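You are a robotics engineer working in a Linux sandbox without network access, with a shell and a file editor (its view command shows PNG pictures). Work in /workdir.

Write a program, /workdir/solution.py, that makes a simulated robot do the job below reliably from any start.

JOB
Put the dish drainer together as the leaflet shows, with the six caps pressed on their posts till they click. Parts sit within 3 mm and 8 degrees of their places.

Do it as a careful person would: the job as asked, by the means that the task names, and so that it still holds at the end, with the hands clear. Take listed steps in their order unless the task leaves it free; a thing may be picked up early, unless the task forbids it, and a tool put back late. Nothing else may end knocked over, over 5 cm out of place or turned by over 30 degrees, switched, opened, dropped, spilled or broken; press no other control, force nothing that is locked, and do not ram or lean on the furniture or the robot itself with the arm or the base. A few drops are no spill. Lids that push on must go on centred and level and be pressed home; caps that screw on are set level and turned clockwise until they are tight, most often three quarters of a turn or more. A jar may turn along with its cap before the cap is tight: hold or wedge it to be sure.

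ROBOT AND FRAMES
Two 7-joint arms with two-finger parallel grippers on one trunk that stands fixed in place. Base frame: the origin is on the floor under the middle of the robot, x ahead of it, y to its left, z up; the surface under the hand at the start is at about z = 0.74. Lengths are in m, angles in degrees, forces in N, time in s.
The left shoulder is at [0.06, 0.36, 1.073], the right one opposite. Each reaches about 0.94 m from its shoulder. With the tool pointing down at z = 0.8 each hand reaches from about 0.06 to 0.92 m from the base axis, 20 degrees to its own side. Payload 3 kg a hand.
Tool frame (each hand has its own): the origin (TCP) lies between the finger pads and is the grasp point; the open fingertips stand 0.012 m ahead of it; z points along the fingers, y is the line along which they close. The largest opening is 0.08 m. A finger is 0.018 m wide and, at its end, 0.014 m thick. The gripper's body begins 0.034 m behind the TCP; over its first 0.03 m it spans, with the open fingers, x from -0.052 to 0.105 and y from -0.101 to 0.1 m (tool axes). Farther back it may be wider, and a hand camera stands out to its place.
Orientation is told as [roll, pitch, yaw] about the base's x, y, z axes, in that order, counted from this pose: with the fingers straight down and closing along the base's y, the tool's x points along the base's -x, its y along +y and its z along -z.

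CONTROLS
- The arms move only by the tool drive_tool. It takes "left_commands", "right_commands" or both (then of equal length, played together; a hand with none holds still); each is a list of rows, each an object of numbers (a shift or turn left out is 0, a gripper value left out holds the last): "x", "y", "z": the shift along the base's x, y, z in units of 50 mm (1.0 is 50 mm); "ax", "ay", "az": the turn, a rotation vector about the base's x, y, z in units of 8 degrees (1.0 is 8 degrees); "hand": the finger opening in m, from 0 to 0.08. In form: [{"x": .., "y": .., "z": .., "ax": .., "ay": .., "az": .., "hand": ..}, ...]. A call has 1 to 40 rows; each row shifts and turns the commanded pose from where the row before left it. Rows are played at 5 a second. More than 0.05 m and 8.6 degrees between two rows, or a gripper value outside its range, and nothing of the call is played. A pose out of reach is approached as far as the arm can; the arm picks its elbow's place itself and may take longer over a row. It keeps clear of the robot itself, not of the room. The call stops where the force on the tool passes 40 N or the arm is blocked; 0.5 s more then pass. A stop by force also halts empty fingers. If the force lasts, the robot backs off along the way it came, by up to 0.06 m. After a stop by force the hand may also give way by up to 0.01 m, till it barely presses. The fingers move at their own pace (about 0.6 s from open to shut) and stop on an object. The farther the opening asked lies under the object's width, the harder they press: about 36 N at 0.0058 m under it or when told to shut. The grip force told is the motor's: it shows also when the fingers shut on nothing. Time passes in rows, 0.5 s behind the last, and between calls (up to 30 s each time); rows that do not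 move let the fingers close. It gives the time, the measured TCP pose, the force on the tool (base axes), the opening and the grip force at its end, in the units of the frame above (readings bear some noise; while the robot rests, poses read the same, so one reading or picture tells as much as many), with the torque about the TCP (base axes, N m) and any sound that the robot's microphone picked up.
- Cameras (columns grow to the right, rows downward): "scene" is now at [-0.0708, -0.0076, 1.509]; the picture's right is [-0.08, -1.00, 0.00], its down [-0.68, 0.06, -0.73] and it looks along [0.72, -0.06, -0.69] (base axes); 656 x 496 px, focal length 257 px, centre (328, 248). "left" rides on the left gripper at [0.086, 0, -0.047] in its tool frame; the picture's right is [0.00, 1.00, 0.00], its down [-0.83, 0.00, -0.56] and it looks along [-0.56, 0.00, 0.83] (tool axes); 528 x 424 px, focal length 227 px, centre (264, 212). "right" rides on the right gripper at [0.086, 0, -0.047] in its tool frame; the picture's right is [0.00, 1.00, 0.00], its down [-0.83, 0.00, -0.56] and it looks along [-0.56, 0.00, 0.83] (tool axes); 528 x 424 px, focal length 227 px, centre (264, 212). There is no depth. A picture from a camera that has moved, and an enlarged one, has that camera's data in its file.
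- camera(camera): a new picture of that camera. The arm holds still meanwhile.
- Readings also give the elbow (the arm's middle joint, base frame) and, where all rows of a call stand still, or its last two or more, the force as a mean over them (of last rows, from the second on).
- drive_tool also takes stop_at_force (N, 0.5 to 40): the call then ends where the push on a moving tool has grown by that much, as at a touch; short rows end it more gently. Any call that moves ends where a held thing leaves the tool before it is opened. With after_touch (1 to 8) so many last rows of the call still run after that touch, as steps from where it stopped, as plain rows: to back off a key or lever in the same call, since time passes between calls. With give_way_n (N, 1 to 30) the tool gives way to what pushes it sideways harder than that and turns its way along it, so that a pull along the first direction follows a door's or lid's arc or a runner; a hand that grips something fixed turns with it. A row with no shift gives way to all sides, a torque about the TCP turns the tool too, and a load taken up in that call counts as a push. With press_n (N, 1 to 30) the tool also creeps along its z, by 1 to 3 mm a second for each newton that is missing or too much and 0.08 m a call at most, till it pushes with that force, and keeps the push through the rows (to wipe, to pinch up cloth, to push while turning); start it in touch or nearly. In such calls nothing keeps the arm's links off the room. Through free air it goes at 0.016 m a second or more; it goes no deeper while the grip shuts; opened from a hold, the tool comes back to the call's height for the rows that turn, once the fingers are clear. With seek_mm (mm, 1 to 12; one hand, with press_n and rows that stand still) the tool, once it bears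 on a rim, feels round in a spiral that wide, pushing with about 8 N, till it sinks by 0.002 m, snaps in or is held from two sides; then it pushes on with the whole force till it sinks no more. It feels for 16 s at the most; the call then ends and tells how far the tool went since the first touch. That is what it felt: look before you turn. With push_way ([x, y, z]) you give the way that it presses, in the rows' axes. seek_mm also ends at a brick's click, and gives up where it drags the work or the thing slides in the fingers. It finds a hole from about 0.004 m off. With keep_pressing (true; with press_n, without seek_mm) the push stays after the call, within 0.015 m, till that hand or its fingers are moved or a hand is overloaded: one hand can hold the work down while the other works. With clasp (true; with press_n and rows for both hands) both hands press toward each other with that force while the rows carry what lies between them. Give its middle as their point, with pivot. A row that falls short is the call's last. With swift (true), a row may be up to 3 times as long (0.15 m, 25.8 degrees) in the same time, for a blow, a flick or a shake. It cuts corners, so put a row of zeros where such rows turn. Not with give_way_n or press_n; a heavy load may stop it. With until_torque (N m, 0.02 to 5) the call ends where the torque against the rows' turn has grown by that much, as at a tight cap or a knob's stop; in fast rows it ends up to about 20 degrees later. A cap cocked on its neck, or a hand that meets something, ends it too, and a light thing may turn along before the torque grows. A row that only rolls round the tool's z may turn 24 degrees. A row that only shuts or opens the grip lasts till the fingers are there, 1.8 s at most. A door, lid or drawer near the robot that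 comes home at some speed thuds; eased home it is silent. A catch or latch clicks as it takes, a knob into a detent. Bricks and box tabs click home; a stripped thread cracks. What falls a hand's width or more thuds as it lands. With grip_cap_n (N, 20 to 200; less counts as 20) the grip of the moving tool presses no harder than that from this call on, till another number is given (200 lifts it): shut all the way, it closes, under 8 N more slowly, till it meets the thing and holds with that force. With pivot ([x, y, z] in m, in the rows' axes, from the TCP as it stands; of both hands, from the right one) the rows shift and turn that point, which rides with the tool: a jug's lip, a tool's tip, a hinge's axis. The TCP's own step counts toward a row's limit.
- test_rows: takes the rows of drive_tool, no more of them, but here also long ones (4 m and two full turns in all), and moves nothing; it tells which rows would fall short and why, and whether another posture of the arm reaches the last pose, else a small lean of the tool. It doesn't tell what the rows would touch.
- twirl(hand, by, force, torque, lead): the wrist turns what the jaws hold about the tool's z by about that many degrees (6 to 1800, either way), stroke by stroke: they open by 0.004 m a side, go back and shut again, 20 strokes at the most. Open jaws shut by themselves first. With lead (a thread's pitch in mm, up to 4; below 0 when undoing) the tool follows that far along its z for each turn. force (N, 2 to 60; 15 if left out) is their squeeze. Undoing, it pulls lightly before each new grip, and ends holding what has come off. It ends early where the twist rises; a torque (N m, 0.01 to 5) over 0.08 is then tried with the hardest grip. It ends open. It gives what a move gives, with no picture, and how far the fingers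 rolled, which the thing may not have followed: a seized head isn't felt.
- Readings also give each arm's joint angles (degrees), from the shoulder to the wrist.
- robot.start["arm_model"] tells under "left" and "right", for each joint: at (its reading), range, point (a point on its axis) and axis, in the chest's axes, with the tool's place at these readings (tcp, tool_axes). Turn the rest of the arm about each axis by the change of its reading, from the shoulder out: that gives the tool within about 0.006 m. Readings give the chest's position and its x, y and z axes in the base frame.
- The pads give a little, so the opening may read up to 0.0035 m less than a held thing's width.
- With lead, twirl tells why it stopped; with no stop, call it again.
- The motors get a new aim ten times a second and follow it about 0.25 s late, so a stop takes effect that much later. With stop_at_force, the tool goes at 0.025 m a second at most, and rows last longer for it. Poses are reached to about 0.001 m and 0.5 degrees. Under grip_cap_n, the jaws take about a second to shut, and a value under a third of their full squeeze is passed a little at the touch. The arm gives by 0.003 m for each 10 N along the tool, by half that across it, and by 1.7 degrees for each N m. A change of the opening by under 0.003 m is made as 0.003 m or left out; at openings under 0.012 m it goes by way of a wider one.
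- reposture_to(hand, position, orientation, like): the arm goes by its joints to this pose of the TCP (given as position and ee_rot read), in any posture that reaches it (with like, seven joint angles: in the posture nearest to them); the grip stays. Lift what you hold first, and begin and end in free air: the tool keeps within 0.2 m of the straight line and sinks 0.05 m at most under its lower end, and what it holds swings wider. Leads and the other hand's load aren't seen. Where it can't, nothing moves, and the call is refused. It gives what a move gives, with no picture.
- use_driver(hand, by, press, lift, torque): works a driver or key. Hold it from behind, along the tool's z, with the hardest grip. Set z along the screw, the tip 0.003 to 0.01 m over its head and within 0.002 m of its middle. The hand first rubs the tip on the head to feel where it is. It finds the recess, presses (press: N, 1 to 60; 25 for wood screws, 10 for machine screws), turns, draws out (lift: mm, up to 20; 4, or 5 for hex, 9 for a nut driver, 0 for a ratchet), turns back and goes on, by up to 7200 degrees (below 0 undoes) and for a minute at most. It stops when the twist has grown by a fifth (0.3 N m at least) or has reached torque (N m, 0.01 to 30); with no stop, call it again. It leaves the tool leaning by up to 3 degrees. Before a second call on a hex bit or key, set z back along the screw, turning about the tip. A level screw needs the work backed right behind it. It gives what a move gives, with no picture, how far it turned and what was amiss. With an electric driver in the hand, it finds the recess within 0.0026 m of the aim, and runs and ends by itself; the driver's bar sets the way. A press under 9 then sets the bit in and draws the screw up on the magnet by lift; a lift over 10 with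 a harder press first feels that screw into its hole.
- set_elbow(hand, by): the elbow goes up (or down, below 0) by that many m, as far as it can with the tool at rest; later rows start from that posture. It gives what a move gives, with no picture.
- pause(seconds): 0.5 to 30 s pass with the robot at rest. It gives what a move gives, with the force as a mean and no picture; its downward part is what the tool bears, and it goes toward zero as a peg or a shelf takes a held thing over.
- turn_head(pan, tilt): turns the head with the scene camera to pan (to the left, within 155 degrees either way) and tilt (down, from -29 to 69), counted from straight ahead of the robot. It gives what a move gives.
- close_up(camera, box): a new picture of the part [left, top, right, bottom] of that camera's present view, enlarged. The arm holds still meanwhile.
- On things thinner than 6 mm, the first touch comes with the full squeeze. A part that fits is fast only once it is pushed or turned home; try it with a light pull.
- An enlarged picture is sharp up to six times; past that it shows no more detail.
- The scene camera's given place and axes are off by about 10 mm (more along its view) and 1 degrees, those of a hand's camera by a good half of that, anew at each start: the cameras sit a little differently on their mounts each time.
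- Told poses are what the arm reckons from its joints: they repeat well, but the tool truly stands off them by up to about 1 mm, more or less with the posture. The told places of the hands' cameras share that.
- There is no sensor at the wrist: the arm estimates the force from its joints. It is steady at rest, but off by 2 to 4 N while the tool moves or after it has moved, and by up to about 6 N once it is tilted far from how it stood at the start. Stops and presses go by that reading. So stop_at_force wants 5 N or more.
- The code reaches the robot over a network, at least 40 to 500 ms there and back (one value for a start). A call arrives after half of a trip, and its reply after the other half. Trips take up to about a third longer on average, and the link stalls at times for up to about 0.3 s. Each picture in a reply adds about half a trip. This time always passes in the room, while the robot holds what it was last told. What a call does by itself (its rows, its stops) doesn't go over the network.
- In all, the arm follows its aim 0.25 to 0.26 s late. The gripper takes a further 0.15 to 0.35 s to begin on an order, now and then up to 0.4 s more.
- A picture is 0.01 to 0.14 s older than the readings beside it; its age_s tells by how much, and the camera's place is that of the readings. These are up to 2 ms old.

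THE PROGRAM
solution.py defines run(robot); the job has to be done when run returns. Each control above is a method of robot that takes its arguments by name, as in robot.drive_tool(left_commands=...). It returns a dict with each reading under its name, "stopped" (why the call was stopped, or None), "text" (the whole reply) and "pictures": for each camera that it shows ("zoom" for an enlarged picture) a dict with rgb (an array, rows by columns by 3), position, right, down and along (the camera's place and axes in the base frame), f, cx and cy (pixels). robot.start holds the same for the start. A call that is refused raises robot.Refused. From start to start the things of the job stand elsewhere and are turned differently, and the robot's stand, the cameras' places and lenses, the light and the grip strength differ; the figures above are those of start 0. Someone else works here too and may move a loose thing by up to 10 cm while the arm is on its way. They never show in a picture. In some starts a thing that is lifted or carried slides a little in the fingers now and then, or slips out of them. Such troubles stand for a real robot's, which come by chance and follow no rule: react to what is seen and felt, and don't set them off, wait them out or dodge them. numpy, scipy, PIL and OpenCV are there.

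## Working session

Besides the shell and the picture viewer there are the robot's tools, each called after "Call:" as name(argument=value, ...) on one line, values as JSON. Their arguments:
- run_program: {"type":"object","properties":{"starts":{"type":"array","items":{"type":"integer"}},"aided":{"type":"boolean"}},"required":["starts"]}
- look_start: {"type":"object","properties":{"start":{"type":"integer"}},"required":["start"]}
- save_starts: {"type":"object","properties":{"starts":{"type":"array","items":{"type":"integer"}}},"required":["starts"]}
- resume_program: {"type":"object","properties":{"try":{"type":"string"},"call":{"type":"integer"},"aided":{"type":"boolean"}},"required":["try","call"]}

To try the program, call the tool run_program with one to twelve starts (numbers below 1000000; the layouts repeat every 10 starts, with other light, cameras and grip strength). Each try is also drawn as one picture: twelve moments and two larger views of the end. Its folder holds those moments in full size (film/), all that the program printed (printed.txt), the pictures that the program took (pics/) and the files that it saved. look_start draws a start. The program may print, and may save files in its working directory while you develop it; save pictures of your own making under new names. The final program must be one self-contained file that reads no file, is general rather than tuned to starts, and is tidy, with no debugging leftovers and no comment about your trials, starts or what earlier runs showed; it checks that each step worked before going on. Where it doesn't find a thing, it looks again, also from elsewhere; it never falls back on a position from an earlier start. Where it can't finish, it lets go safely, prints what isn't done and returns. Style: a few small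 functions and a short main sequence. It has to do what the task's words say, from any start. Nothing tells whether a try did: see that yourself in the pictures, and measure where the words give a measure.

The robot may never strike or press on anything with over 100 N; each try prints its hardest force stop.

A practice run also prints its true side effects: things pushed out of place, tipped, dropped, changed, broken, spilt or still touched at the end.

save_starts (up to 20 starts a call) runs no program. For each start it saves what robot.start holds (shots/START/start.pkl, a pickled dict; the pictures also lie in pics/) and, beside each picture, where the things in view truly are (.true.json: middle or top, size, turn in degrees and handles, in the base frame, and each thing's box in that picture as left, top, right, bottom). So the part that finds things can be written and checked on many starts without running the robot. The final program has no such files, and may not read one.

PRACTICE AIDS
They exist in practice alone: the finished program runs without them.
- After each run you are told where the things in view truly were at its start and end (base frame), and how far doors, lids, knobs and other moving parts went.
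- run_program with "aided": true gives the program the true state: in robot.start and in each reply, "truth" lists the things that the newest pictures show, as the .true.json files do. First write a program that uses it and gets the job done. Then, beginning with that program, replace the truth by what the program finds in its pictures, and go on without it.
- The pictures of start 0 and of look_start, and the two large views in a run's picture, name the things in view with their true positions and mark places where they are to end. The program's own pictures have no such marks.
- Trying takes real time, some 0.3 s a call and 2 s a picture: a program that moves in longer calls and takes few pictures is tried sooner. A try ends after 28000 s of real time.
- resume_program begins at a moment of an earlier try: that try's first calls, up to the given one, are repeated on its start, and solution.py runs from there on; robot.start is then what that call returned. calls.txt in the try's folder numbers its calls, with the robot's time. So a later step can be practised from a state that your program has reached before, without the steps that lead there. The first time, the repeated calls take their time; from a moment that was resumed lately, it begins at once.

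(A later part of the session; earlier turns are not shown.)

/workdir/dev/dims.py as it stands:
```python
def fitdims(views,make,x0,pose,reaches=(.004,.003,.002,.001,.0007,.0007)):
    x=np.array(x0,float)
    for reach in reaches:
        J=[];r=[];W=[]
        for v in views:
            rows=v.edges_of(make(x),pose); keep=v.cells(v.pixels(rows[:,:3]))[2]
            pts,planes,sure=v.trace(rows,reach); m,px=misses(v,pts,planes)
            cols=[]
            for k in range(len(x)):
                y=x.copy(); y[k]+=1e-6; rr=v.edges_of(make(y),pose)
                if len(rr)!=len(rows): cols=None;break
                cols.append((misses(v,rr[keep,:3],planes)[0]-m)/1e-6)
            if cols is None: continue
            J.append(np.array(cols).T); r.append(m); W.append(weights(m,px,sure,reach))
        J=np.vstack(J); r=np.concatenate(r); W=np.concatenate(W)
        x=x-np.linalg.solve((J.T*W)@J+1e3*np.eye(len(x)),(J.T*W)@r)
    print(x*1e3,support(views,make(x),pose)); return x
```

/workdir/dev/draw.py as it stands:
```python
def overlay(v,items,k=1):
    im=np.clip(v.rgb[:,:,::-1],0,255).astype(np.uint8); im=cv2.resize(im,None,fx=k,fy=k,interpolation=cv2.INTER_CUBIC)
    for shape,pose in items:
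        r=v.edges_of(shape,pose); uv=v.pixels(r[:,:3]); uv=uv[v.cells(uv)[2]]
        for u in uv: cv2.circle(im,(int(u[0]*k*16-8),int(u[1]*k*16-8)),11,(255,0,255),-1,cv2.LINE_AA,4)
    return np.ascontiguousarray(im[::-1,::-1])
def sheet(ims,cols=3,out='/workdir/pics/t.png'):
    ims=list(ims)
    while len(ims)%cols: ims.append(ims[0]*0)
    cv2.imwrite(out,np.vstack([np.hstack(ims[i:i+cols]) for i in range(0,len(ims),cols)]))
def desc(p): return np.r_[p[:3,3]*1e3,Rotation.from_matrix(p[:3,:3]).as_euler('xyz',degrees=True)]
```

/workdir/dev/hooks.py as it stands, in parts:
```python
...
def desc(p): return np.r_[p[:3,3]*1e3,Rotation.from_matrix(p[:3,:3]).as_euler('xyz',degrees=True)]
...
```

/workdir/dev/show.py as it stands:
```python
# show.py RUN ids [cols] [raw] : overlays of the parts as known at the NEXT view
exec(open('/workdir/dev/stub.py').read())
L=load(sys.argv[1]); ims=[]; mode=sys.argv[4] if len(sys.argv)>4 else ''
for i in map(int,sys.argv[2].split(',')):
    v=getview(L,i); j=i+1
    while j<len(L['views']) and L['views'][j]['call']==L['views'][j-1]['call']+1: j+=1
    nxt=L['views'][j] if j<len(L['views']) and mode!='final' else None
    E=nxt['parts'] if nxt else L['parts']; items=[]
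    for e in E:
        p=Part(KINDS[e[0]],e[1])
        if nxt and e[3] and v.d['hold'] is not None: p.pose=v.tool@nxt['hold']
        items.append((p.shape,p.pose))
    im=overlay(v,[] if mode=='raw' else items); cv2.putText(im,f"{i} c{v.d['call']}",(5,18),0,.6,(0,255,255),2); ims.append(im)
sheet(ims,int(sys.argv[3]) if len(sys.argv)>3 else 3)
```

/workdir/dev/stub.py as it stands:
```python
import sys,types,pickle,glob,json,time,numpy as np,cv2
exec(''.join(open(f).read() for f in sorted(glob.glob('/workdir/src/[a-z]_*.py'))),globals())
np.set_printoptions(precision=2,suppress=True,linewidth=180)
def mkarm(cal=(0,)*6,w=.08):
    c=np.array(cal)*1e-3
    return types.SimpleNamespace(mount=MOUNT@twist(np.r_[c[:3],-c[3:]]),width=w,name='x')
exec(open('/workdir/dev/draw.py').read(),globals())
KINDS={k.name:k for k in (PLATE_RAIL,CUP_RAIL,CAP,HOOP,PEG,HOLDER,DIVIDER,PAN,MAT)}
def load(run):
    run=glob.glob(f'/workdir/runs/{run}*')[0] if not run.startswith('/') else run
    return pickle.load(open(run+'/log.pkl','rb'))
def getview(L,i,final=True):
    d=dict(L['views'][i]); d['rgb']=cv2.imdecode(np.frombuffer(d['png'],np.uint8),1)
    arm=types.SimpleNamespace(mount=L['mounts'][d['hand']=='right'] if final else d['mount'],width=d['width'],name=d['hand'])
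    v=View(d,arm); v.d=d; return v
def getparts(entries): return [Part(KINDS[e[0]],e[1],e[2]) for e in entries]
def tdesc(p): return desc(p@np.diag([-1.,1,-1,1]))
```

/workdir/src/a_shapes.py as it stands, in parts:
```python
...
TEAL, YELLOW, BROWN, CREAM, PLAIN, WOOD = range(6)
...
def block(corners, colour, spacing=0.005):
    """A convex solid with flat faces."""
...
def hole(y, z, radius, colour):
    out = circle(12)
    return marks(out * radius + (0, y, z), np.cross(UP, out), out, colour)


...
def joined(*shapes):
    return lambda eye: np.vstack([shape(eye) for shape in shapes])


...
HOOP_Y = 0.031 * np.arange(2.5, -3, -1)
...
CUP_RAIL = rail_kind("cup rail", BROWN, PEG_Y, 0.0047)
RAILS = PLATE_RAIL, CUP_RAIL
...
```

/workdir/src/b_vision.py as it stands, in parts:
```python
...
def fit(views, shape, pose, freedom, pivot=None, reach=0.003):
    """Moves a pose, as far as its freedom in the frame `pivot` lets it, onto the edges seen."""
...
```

```bash
cd /workdir; grep -m2 TEST runs/019*/printed.txt | cut -c1-400; grep TEST runs/019*/printed.txt | cut -d' ' -f4- | cut -c1-330 | sort | uniq -c | sort -rn | head -5; grep -v -e TEST -e '  pan' -e STOP runs/019*/printed.txt | head -150 | sed 's/  */ /g' | cut -c1-130
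```

```text
TEST 10 2.9 {'stopped': None, 'text': 'every row is in reach', 'every row is in reach': ''}
TEST 15 0.4 {'stopped': None, 'text': 'every row is in reach', 'every row is in reach': ''}
     23 {'stopped': None, 'text': 'every row is in reach', 'every row is in reach': ''}
cap right call 216 cost 14.2 [ 814.47 -222.76 763.4 -0. 36. 105. ] 0.032
 follow [0] [ 0.77 0.28 -0.77 -0. -0. -0. ] 0.77
 grasp 1 [ 0.26 0.3 -0.19 -0.02 -0.03 0.04] 0.8
 width 0.0173
 way 8.2 0.0 [ 567.82 230.37 804.58 0. 36.03 -135.42]
 seat [2, 3] [ 0. -0. 0. 0. 0. -0.] 0.0
 hold [-0. 0.07 -0. -0.1 -0. -0.07] 0.64 loose [ 0.13 -0. -0.08 -0.11 0.08 -0.08] 0.63
 correct [ 0.69 -0.3 0.71 -0.23 -0.07 0.12]
 short 1.6 [0.15 0.28] [0.9, -1.7, 4.2]
 press 806.4 [0.5, -2.3, 7.4]
 call 230 SOUND snap
 press 805.6 [-1.1, -3.7, 10.2]
 inspect [4, 5] [ 0.06 0.2 0.51 -0.04 0.2 -0. ] 0.87
cap right call 235 cost 13.5 [ 754.75 -110.15 763.28 0. 24. 90. ] 0.032
 follow [6] [ 0.48 0.25 -0. 0. 0. -0. ] 0.81
 grasp 7 [ 0.01 -0.13 0.02 -0.05 0.01 0.14] 0.88
 width 0.0173
 way 3.7 0.0 [565.66 24.12 804.95 -0. 23.99 89.72]
 seat [8, 9] [ 0.18 0.05 0. -0. 0. 0. ] 0.42
 hold [-0. 0.14 -0. -0.05 0. -0.01] 0.75 loose [-0.17 -0.01 0.08 -0.05 0.19 -0.02] 0.75
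 correct [-0.33 1.32 0.03 -0.05 0.13 -0.26]
 short 1.6 [0.07 0.46] [-1.4, -2.9, 6.4]
 press 806.6 [-0.8, -3.1, 7.9]
 call 249 SOUND snap
 press 805.6 [-4.8, -4.6, 11.2]
 inspect [10, 11] [-0. -0.01 0.34 -0.24 0.05 -0. ] 0.87
hoop right call 254 cost 5.1 [ 790.18 -293.03 833.95 7.29 -20.39 84.73] 0.024
 follow [12] [ 0.06 -0.01 -0.12 0.2 0.81 0.41] 0.62
 grasp 13 [-0.24 -0.11 0.76 -0.09 0.82 0.22] 0.56
 width 0.006
 way 2.5 0.0 [678.5 203.53 864.68 7.53 -21.65 -3.24]
 seat [14, 15] [ 0.13 -0.23 -0. 0. 0. 0.01] 0.83
 hold [-0. -0.41 -0. 0.98 -0.01 1.08] 0.62 loose [-1.21 0.23 -1.94 0.03 1.33 0.21] 0.68
 correct [-2.24 -1.65 0.19 0.97 -0.22 1.1 ]
 short -1.3 [-0.05 -0.2 ] [0.6, -1.8, -0.5]
 inspect [16, 17] [ 0.02 0.08 -0.39 0.06 -0.11 0.64] 0.63
hoop right call 271 cost 8.9 [ 633.26 -288.85 834. 7.15 -6.62 86.4 ] 0.024
 follow [18] [ 1.79 -1.11 -0.35 0.27 0.76 0.36] 0.64
 grasp 19 [-0.72 0.12 -0.14 0.06 0.49 0.39] 0.62
 width 0.006
 way 7.3 0.0 [676.75 174.58 863.38 7.06 -7.43 -1.27]
 seat [20, 21] [ 0.2 -0.22 0. 0. -0. -0.07] 0.7
 hold [-0. 0.15 -0. 0.26 -0.01 0.45] 0.49 loose [-0.23 0.19 -1.75 -0.04 0.5 0. ] 0.5
 correct [-0.04 1.55 -0.46 0.21 0.09 0.49]
 short -0.4 [-0.47 -1.06] [0.8, -0.7, 1.9]
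 inspect [22, 23] [-0.03 -0.63 -0.59 0.17 -0.15 -0.09] 0.67
hoop right call 288 cost 8.0 [ 687.02 -289.39 834.36 0.14 -6.51 87.57] 0.024
 follow [24] [ 0.67 -0.42 -0.17 -0.19 1.47 -0.31] 0.63
 grasp 25 [ 0.99 -0.35 -0.43 0.11 -0.19 0.17] 0.65
 width 0.006
 way 7.3 0.0 [678.6 142.93 863.18 -0. -6.81 -0.31]
 seat [26, 27] [ 0.16 -0.16 0. 0. -0. -0.07] 0.66
 hold [-0. 0.51 -0. 0.15 -0. -0.56] 0.55 loose [-0.81 0.06 -1.32 0.03 1.06 -0. ] 0.55
 correct [ 0.83 0.41 0.05 0.13 -0.18 -0.74]
 short -0.3 [ 0.26 -0.33] [0.9, -0.9, 1.2]
 inspect [28, 29] [-0.09 -0.34 -1.05 0.27 -0.11 -0.8 ] 0.56
hoop right call 305 cost 6.6 [ 739.44 -291.75 834.34 0.06 0.28 87.17] 0.024
 follow [30] [ 0.69 1.02 -0.09 0.15 0.43 0.46] 0.57
 grasp 31 [-1.1 0.94 0.78 0.01 0.65 0.25] 0.56
 width 0.006
 way 5.6 0.0 [676.62 112.1 864.38 -0. -0.65 -0.25]
 seat [32, 33] [ 0.26 -0.32 0. 0. -0. -0.11] 0.56
 hold [-0. -0.01 -0. -0.61 -0. 0.41] 0.54 loose [-1.22 -0.03 -1.01 -0.03 1.35 0.01] 0.56
 correct [ 0.51 1.5 -0. -0.57 0.03 0.24]
 short -0.9 [ 0.19 -0.18] [0.4, -0.8, 1.0]
 inspect [34, 35] [-0.05 -0.17 -0.39 0.19 -0.18 0.18] 0.6
hoop right call 322 cost 7.1 [ 843.1 -295.46 833.98 0.09 -0.12 87.33] 0.024
 follow [36] [-0.17 0.19 -0.19 -0.06 0.46 0.01] 0.52
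 grasp 37 [-0.83 0.67 0.41 0.04 0.97 0.26] 0.47
 width 0.006
 way 5.0 0.0 [676.48 81.03 864. 0. -0.97 -0.38]
 seat [38, 39] [ 0.15 -0.05 0. 0. -0. 0.01] 0.5
 hold [-0. 0.19 -0. -0.29 -0.01 0.02] 0.57 loose [-0.71 -0.03 -0.52 -0.04 0.71 0.03] 0.55
 correct [-0.05 0.68 0.06 -0.34 -0.03 -0.1 ]
 short -1.3 [ 0.2 -0.3] [0.2, -1.5, 0.7]
 inspect [40, 41] [-0.1 -0.28 -0.19 0.27 -0.09 -0.21] 0.58
hoop right call 339 cost 11.5 [ 894.72 -298.1 834.81 14.06 -0.41 -93.05] 0.024
 follow [42] [-1.29 -0.03 0.14 -0.01 -0.58 0.66] 0.62
 grasp 43 [ 0.19 0.03 0.14 -0.21 0.11 0.31] 0.65
 width 0.0057
 way 7.2 0.0 [677.81 50. 863.88 14. -0.11 -0.41]
 seat [44, 45] [ 0.24 0.06 0. 0. -0. -0.03] 0.44
 hold [-0. 0.26 -0. 0.33 -0.02 0.25] 0.72 loose [-0.48 0.13 -0.73 -0.03 0.47 0.19] 0.75
 correct [-0.33 0.94 0.18 0.21 -0.07 0.4 ]
 short -0.5 [0.31 0.28] [-1.5, -3.5, 3.6]
 inspect [46, 47] [ 0.05 -0.61 1.34 0.22 0.29 0.03] 0.68
peg left call 356 cost 0.4 [790.74 317.02 842.9 -0.19 -0.09 -45. ] 0.03
 follow [48] [-1.39 -3.05 0.17 0.04 0.32 0. ] 0.71
 grasp 49 [ 0.17 0.65 -0.97 -0.08 0.42 0.21] 0.6
 width 0.0143
 way 0.1 0.0 [566.78 59.12 872.38 0. -0.42 -45.4 ]
 seat [50, 51] [ 0.51 0.38 0. -0. -0. 0.08] 0.6
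 hold [-0. 0.09 -0. -0.34 -0. 0.02] 0.66 loose [ 1.05 0.11 -0.86 0.13 -0.75 0. ] 0.73
 correct [ 0.96 1.29 0.29 -0.24 0.1 0.21]
 short 11.1 [1.33 0.64] [1.1, 0.6, 1.7]
 seat [52, 53] [ 0.31 0.52 -0. -0. -0. 0.01] 0.62
 hold [-0. 0.15 -0. 0.26 -0. 0. ] 0.65 loose [ 1.21 0.11 -1.04 0.12 -0.43 0. ] 0.71
 correct [ 0.11 -0.41 0.26 0.13 0.1 0.02]
 short 10.8 [ 0.14 -0.28] [0.1, 0.2, 2.3]
 short 10.8 [ 0.94 -0.78] [-0.7, -0.1, 2.0]
 seat [54, 55] [ 0.06 0.4 -0. 0. -0. -0.05] 0.63
 hold [ 0. -0.07 -0. 0.06 0.01 -0.01] 0.59 loose [ 1.25 0.13 -1.12 0.2 0.4 0. ] 0.78
 correct [ 2.6 -0.72 -0.65 0.08 0.24 -0. ]
 short 11.8 [0.6 0.71] [0.0, -0.7, 2.5]
 seat [56, 57] [-0.11 0.42 -0. 0. -0. -0.1 ] 0.61
 hold [ 0. -0.01 0. -0.01 0.01 -0. ] 0.73 loose [ 0.5 0. -0.14 0.03 0.17 -0. ] 0.77
 correct [-1.1 0.77 0.18 -0.05 0.09 0.03]
 short 11.8 [ 0.5 -0.78] [1.0, 0.3, 3.5]
 seat [58, 59] [-0.04 0.44 -0. 0. -0. -0.07] 0.63
 hold [-0. -0.02 -0. 0.04 0.01 0.01] 0.67 loose [ 0.56 0.03 -0.19 0.1 0.87 -0. ] 0.8
 correct [ 1.1 -1.31 -0.03 0.09 0.96 0.02]
 short -1.0 [ 0.59 -0.03] [1.1, 0.3, 3.0]
 inspect [60, 61] [ 0.45 0.43 0.57 -0.29 0.82 -0. ] 0.45
peg left call 395 cost 0.5 [793.61 416.57 844.52 0.84 -1.38 29.99] 0.03
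 follow [62] [-2.3 -0.58 0.31 -0.98 1.01 0. ] 0.75
 grasp 63 [ 0.29 -0.43 -0.55 0.06 0.12 0.16] 0.74
 width 0.0145
 way 0.1 0.0 [566.6 125.66 873.81 0. -0.12 -30.12]
 seat [64, 65] [ 0.1 -0.02 -0. 0. -0. -0.06] 0.56
 hold [0. 0.19 0. 0.24 0.01 0.01] 0.67 loose [-0.28 0.03 0.21 0.01 0.29 0. ] 0.63
 correct [-0.14 -0.14 -0. 0.25 -0.1 -0.11]
 short -1.0 [0.19 0.11] [1.8, 0.6, 0.9]
 inspect [66, 67] [ 0.17 0.35 -1.47 -0.34 -0.27 -0. ] 0.81
peg left call 412 cost 0.2 [790.35 366.81 844.15 0.59 -1.38 -15. ] 0.03
 follow [68] [ 0.6 -1.84 0.1 -0.87 0.25 0.02] 0.63
 grasp 69 [ 1.02 0.36 -1.16 -0.02 0.71 -0.03] 0.51
 width 0.0143
 way 0.1 0.0 [566.82 194.24 873.27 0. -0.71 -30.13]
 seat [70, 71] [-0.4 0.44 -0. 0. -0. 0. ] 0.48
 hold [ 0. 0.22 0. -0.19 0.01 -0.02] 0.6 loose [ 0.24 0.04 -0.07 0.03 0.15 0. ] 0.6
 correct [-0.69 -0.08 -0.07 -0.15 -0.1 -0.09]
 short 11.3 [ 1.44 -0.71] [-3.1, -1.0, 1.5]
 seat [72, 73] [-0.28 0.44 -0. 0. -0. -0.04] 0.52
 hold [ 0. 0.07 -0. 0.1 0.01 -0.01] 0.57 loose [ 0.33 0.03 -0.07 0.07 0.56 -0. ] 0.62
 correct [ 1.11 0.28 0.08 0.18 0.16 -0.04]
 short 10.9 [-0.07 0.01] [0.9, -1.3, 1.4]
 short 10.9 [-0.17 -0.19] [0.5, -0.7, 1.6]
 seat [74, 75] [-0.32 0.4 -0. 0. -0. -0.01] 0.5
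 hold [-0. -0.01 -0. -0.05 0. -0. ] 0.52 loose [ 0.49 -0.04 -0.25 0.15 1.82 -0.01] 0.62
 correct [ 1.39 -0.68 -0.07 0.08 1.75 0.26]
 short 11.2 [0.41 0.27] [0.9, -1.5, 0.7]
 seat [76, 77] [-0.17 0.48 -0. 0. -0. -0.05] 0.49
 hold [ 0. 0.09 -0. 0.08 0. 0. ] 0.57 loose [-0.15 -0.03 0.04 0.06 1.15 -0. ] 0.64
 correct [-1.24 1.03 0.15 0.02 0.06 0.03]
 short 11.3 [0.45 0.35] [1.1, -1.3, 2.8]
 seat [78, 79] [-0.32 0.47 -0. 0. -0. -0.04] 0.48
 hold [-0. -0.08 -0. -0.14 0. 0.01] 0.49 loose [ 0.18 0.12 -0.24 0.25 2.12 -0.01] 0.68
 correct [ 0.4 -1.72 -0.15 0.1 2. -0.01]
 short 11.2 [ 0.66 -0.83] [-1.2, -0.1, 0.8]
 seat [80, 81] [-0.19 0.5 -0. 0. -0. -0.05] 0.52
```

```bash
cd /workdir; python3 dev/show.py 019 51,59,71,73,81,45 3
```

```text
(no output)
```

View /workdir/pics/t.png

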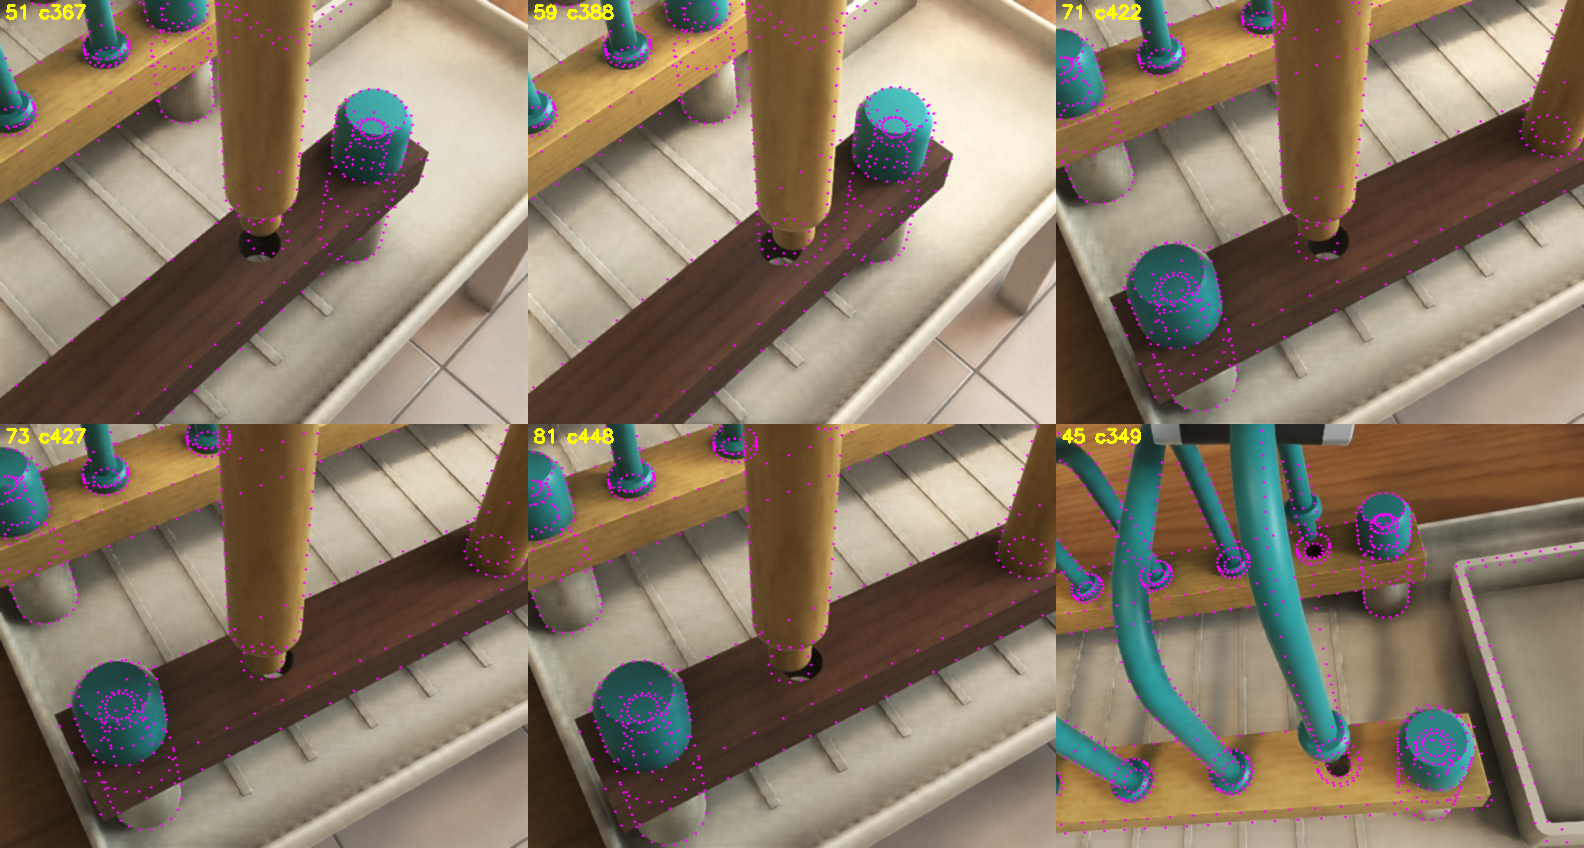

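```bash
cd /workdir; cat > dev/t9.py <<'EOF'
exec(open('/workdir/dev/stub.py').read()); exec(open('dev/dims.py').read())
def railshape(x,col=BROWN): return joined(block(list(product((-0.011,0.011),(-0.115,0.115),(0,0.014))),col,0.007),hole(x[0],.014,x[3],col),hole(x[1],.014,x[3],col),hole(x[2],.014,x[3],col),hole(-.103,.014,x[4],col),hole(.103,.014,x[4],col))
L=load('013'); V=[getview(L,i) for i in range(11,18)]; p=[p for p in getparts(L['parts']) if p.kind is CUP_RAIL][0].pose
x=np.array([-.0687,0,.0687,.0047,.0048])
for k in range(2):
    p,s=fit(V,railshape(x),p,(2,2,1,0,0,1),reach=.002); x=fitdims(V,railshape,x,p,(.003,.002,.001,.0007))
L=load('017'); V=[getview(L,i) for i in (1,2,3)]; p=[e[1] for e in L['views'][4]['parts'] if e[0]=='cup rail'][0]
for k in range(2):
    p,s=fit(V,railshape(x),p,(2,2,1,0,0,1),reach=.002); x=fitdims(V,railshape,x,p,(.003,.002,.001,.0007))
L=load('019'); ims=[]
for i in (71,73):
    v=getview(L,i); E=L['views'][i+1]['parts']; r=[e[1] for e in E if e[0]=='cup rail'][0]; pan=[e[1] for e in E if e[0]=='pan'][0]
    print(desc(inv(pan)@r)); ims.append(overlay(v,[(CUP_RAIL.shape,r)],2)[200:800])
ims.append(overlay(V[1],[(CUP_RAIL.shape,p)],2)[200:800]);ims.append(overlay(V[2],[(CUP_RAIL.shape,p)],2)[200:800])
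sheet([im[:,100:900] for im in ims],2)
EOF
python3 dev/t9.py
```

```text
[-66.06   0.05  66.1    4.52   4.52] 0.92581457
[-66.04   0.06  66.1    4.53   4.51] 0.92668295
[-65.93   0.09  65.79   4.75   4.86] 0.6508068
[-65.79   0.26  65.95   4.75   4.92] 0.6396627
[-71.73  39.34  31.95  -0.21   0.62  -0.02]
[-71.73  39.34  31.95  -0.21   0.62  -0.02]
```

View /workdir/pics/t.png

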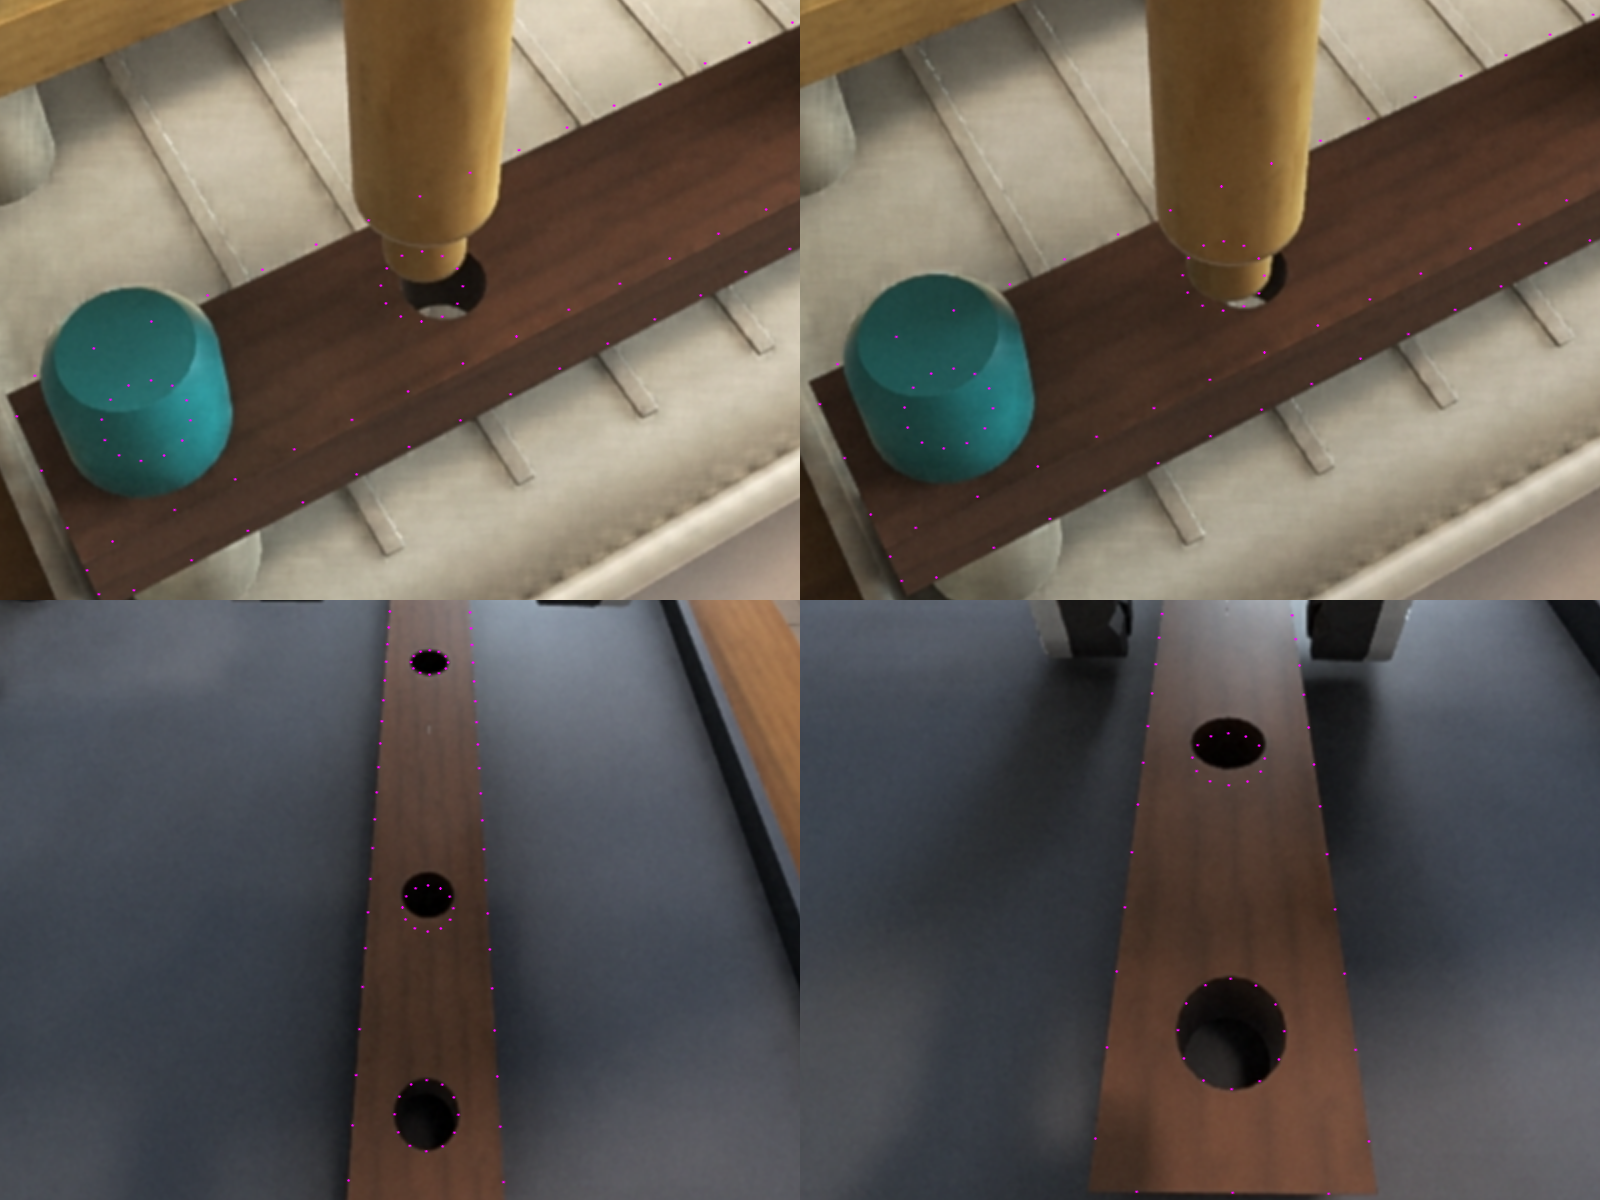

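```bash
cd /workdir; cat > dev/t9.py <<'EOF'
exec(open('/workdir/dev/stub.py').read()); exec(open('dev/dims.py').read())
def railshape(x,col=BROWN,r=.0047): return joined(block(list(product((-0.011,0.011),(-0.115,0.115),(0,0.014))),col,0.007),*[hole(y,.014,r,col) for y in x[2:]],hole(x[0],.014,.0047,col),hole(x[1],.014,.0047,col))
for r in ('009_start0','009_start1','013'):
    L=load(r); V=[getview(L,i) for i in range(11,18)]
    for p in [p for p in getparts(L['parts']) if p.kind in RAILS][1:]:
        x=np.r_[-.103,.103,(-.0675,0,.0675) if p.kind is CUP_RAIL else HOOP_Y]; mk=(lambda x:railshape(x)) if p.kind is CUP_RAIL else (lambda x:railshape(x,YELLOW,.0034))
        q,s=fit(V,mk(x),p.pose,(2,2,1,0,0,1),reach=.002); print(r,p.kind.name,end=' '); fitdims(V,mk,x,q,(.003,.002,.001,.0007))
import collections
S=collections.defaultdict(set)
for f in glob.glob('shots/*/pics/*.true.json'):
    for e in json.load(open(f))['things']: S[e['name']].add(tuple(e['size']))
print(dict(S))
EOF
python3 dev/t9.py
```

```text
009_start0 plate rail [-102.97  102.97   77.54   46.52   15.49  -15.53  -46.53  -77.52] 0.8624723
009_start0 cup rail [-103.02  102.98  -66.09   -0.     66.02] 0.963603
009_start1 plate rail [-102.97  102.97   77.45   46.53   15.48  -15.5   -46.45  -77.45] 0.9026157
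009_start1 cup rail [-103.01  102.89  -66.42    0.04   65.9 ] 0.93285406
013 plate rail [-103.07  103.04   77.61   46.58   15.52  -15.47  -46.5   -77.57] 0.91491205
013 cup rail [-103.08  103.08  -66.05    0.     66.08] 0.92528623
{'plate rail': {(0.23, 0.022, 0.014)}, 'cup rail': {(0.23, 0.022, 0.014)}, 'plate hoop': {(0.09, 0.012, 0.092)}, 'cup peg': {(0.015, 0.015, 0.113)}, 'cutlery holder': {(0.054, 0.088, 0.085)}, 'cutlery divider': {(0.046, 0.004, 0.101)}, 'post cap': {(0.018, 0.018, 0.016)}}
```

```bash
cd /workdir; ls; wc -l src/*.py dev/*.py
```

```text
__pycache__
dev
pics
runs
shots
solution.py
src
start0
   371 src/a_shapes.py
   182 src/b_vision.py
   132 src/c_arm.py
   125 src/d_find.py
   154 src/e_plan.py
    77 src/f_survey.py
   244 src/g_steps.py
     9 src/z_run.py
    34 dev/base.py
    17 dev/dims.py
    11 dev/draw.py
    76 dev/efit.py
    63 dev/hooks.py
    15 dev/m_col.py
    39 dev/m_pan.py
    44 dev/m_parts.py
    17 dev/m_parts2.py
    25 dev/m_rail.py
    10 dev/mont.py
    20 dev/ortho.py
     5 dev/resume.py
    14 dev/show.py
     1 dev/state.py
    17 dev/stub.py
    15 dev/t1.py
    36 dev/t2.py
    14 dev/t3.py
    13 dev/t4.py
     8 dev/t5.py
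    20 dev/t6.py
    28 dev/t7.py
    20 dev/t8.py
    12 dev/t9.py
    11 dev/x1.py
  1879 total
```

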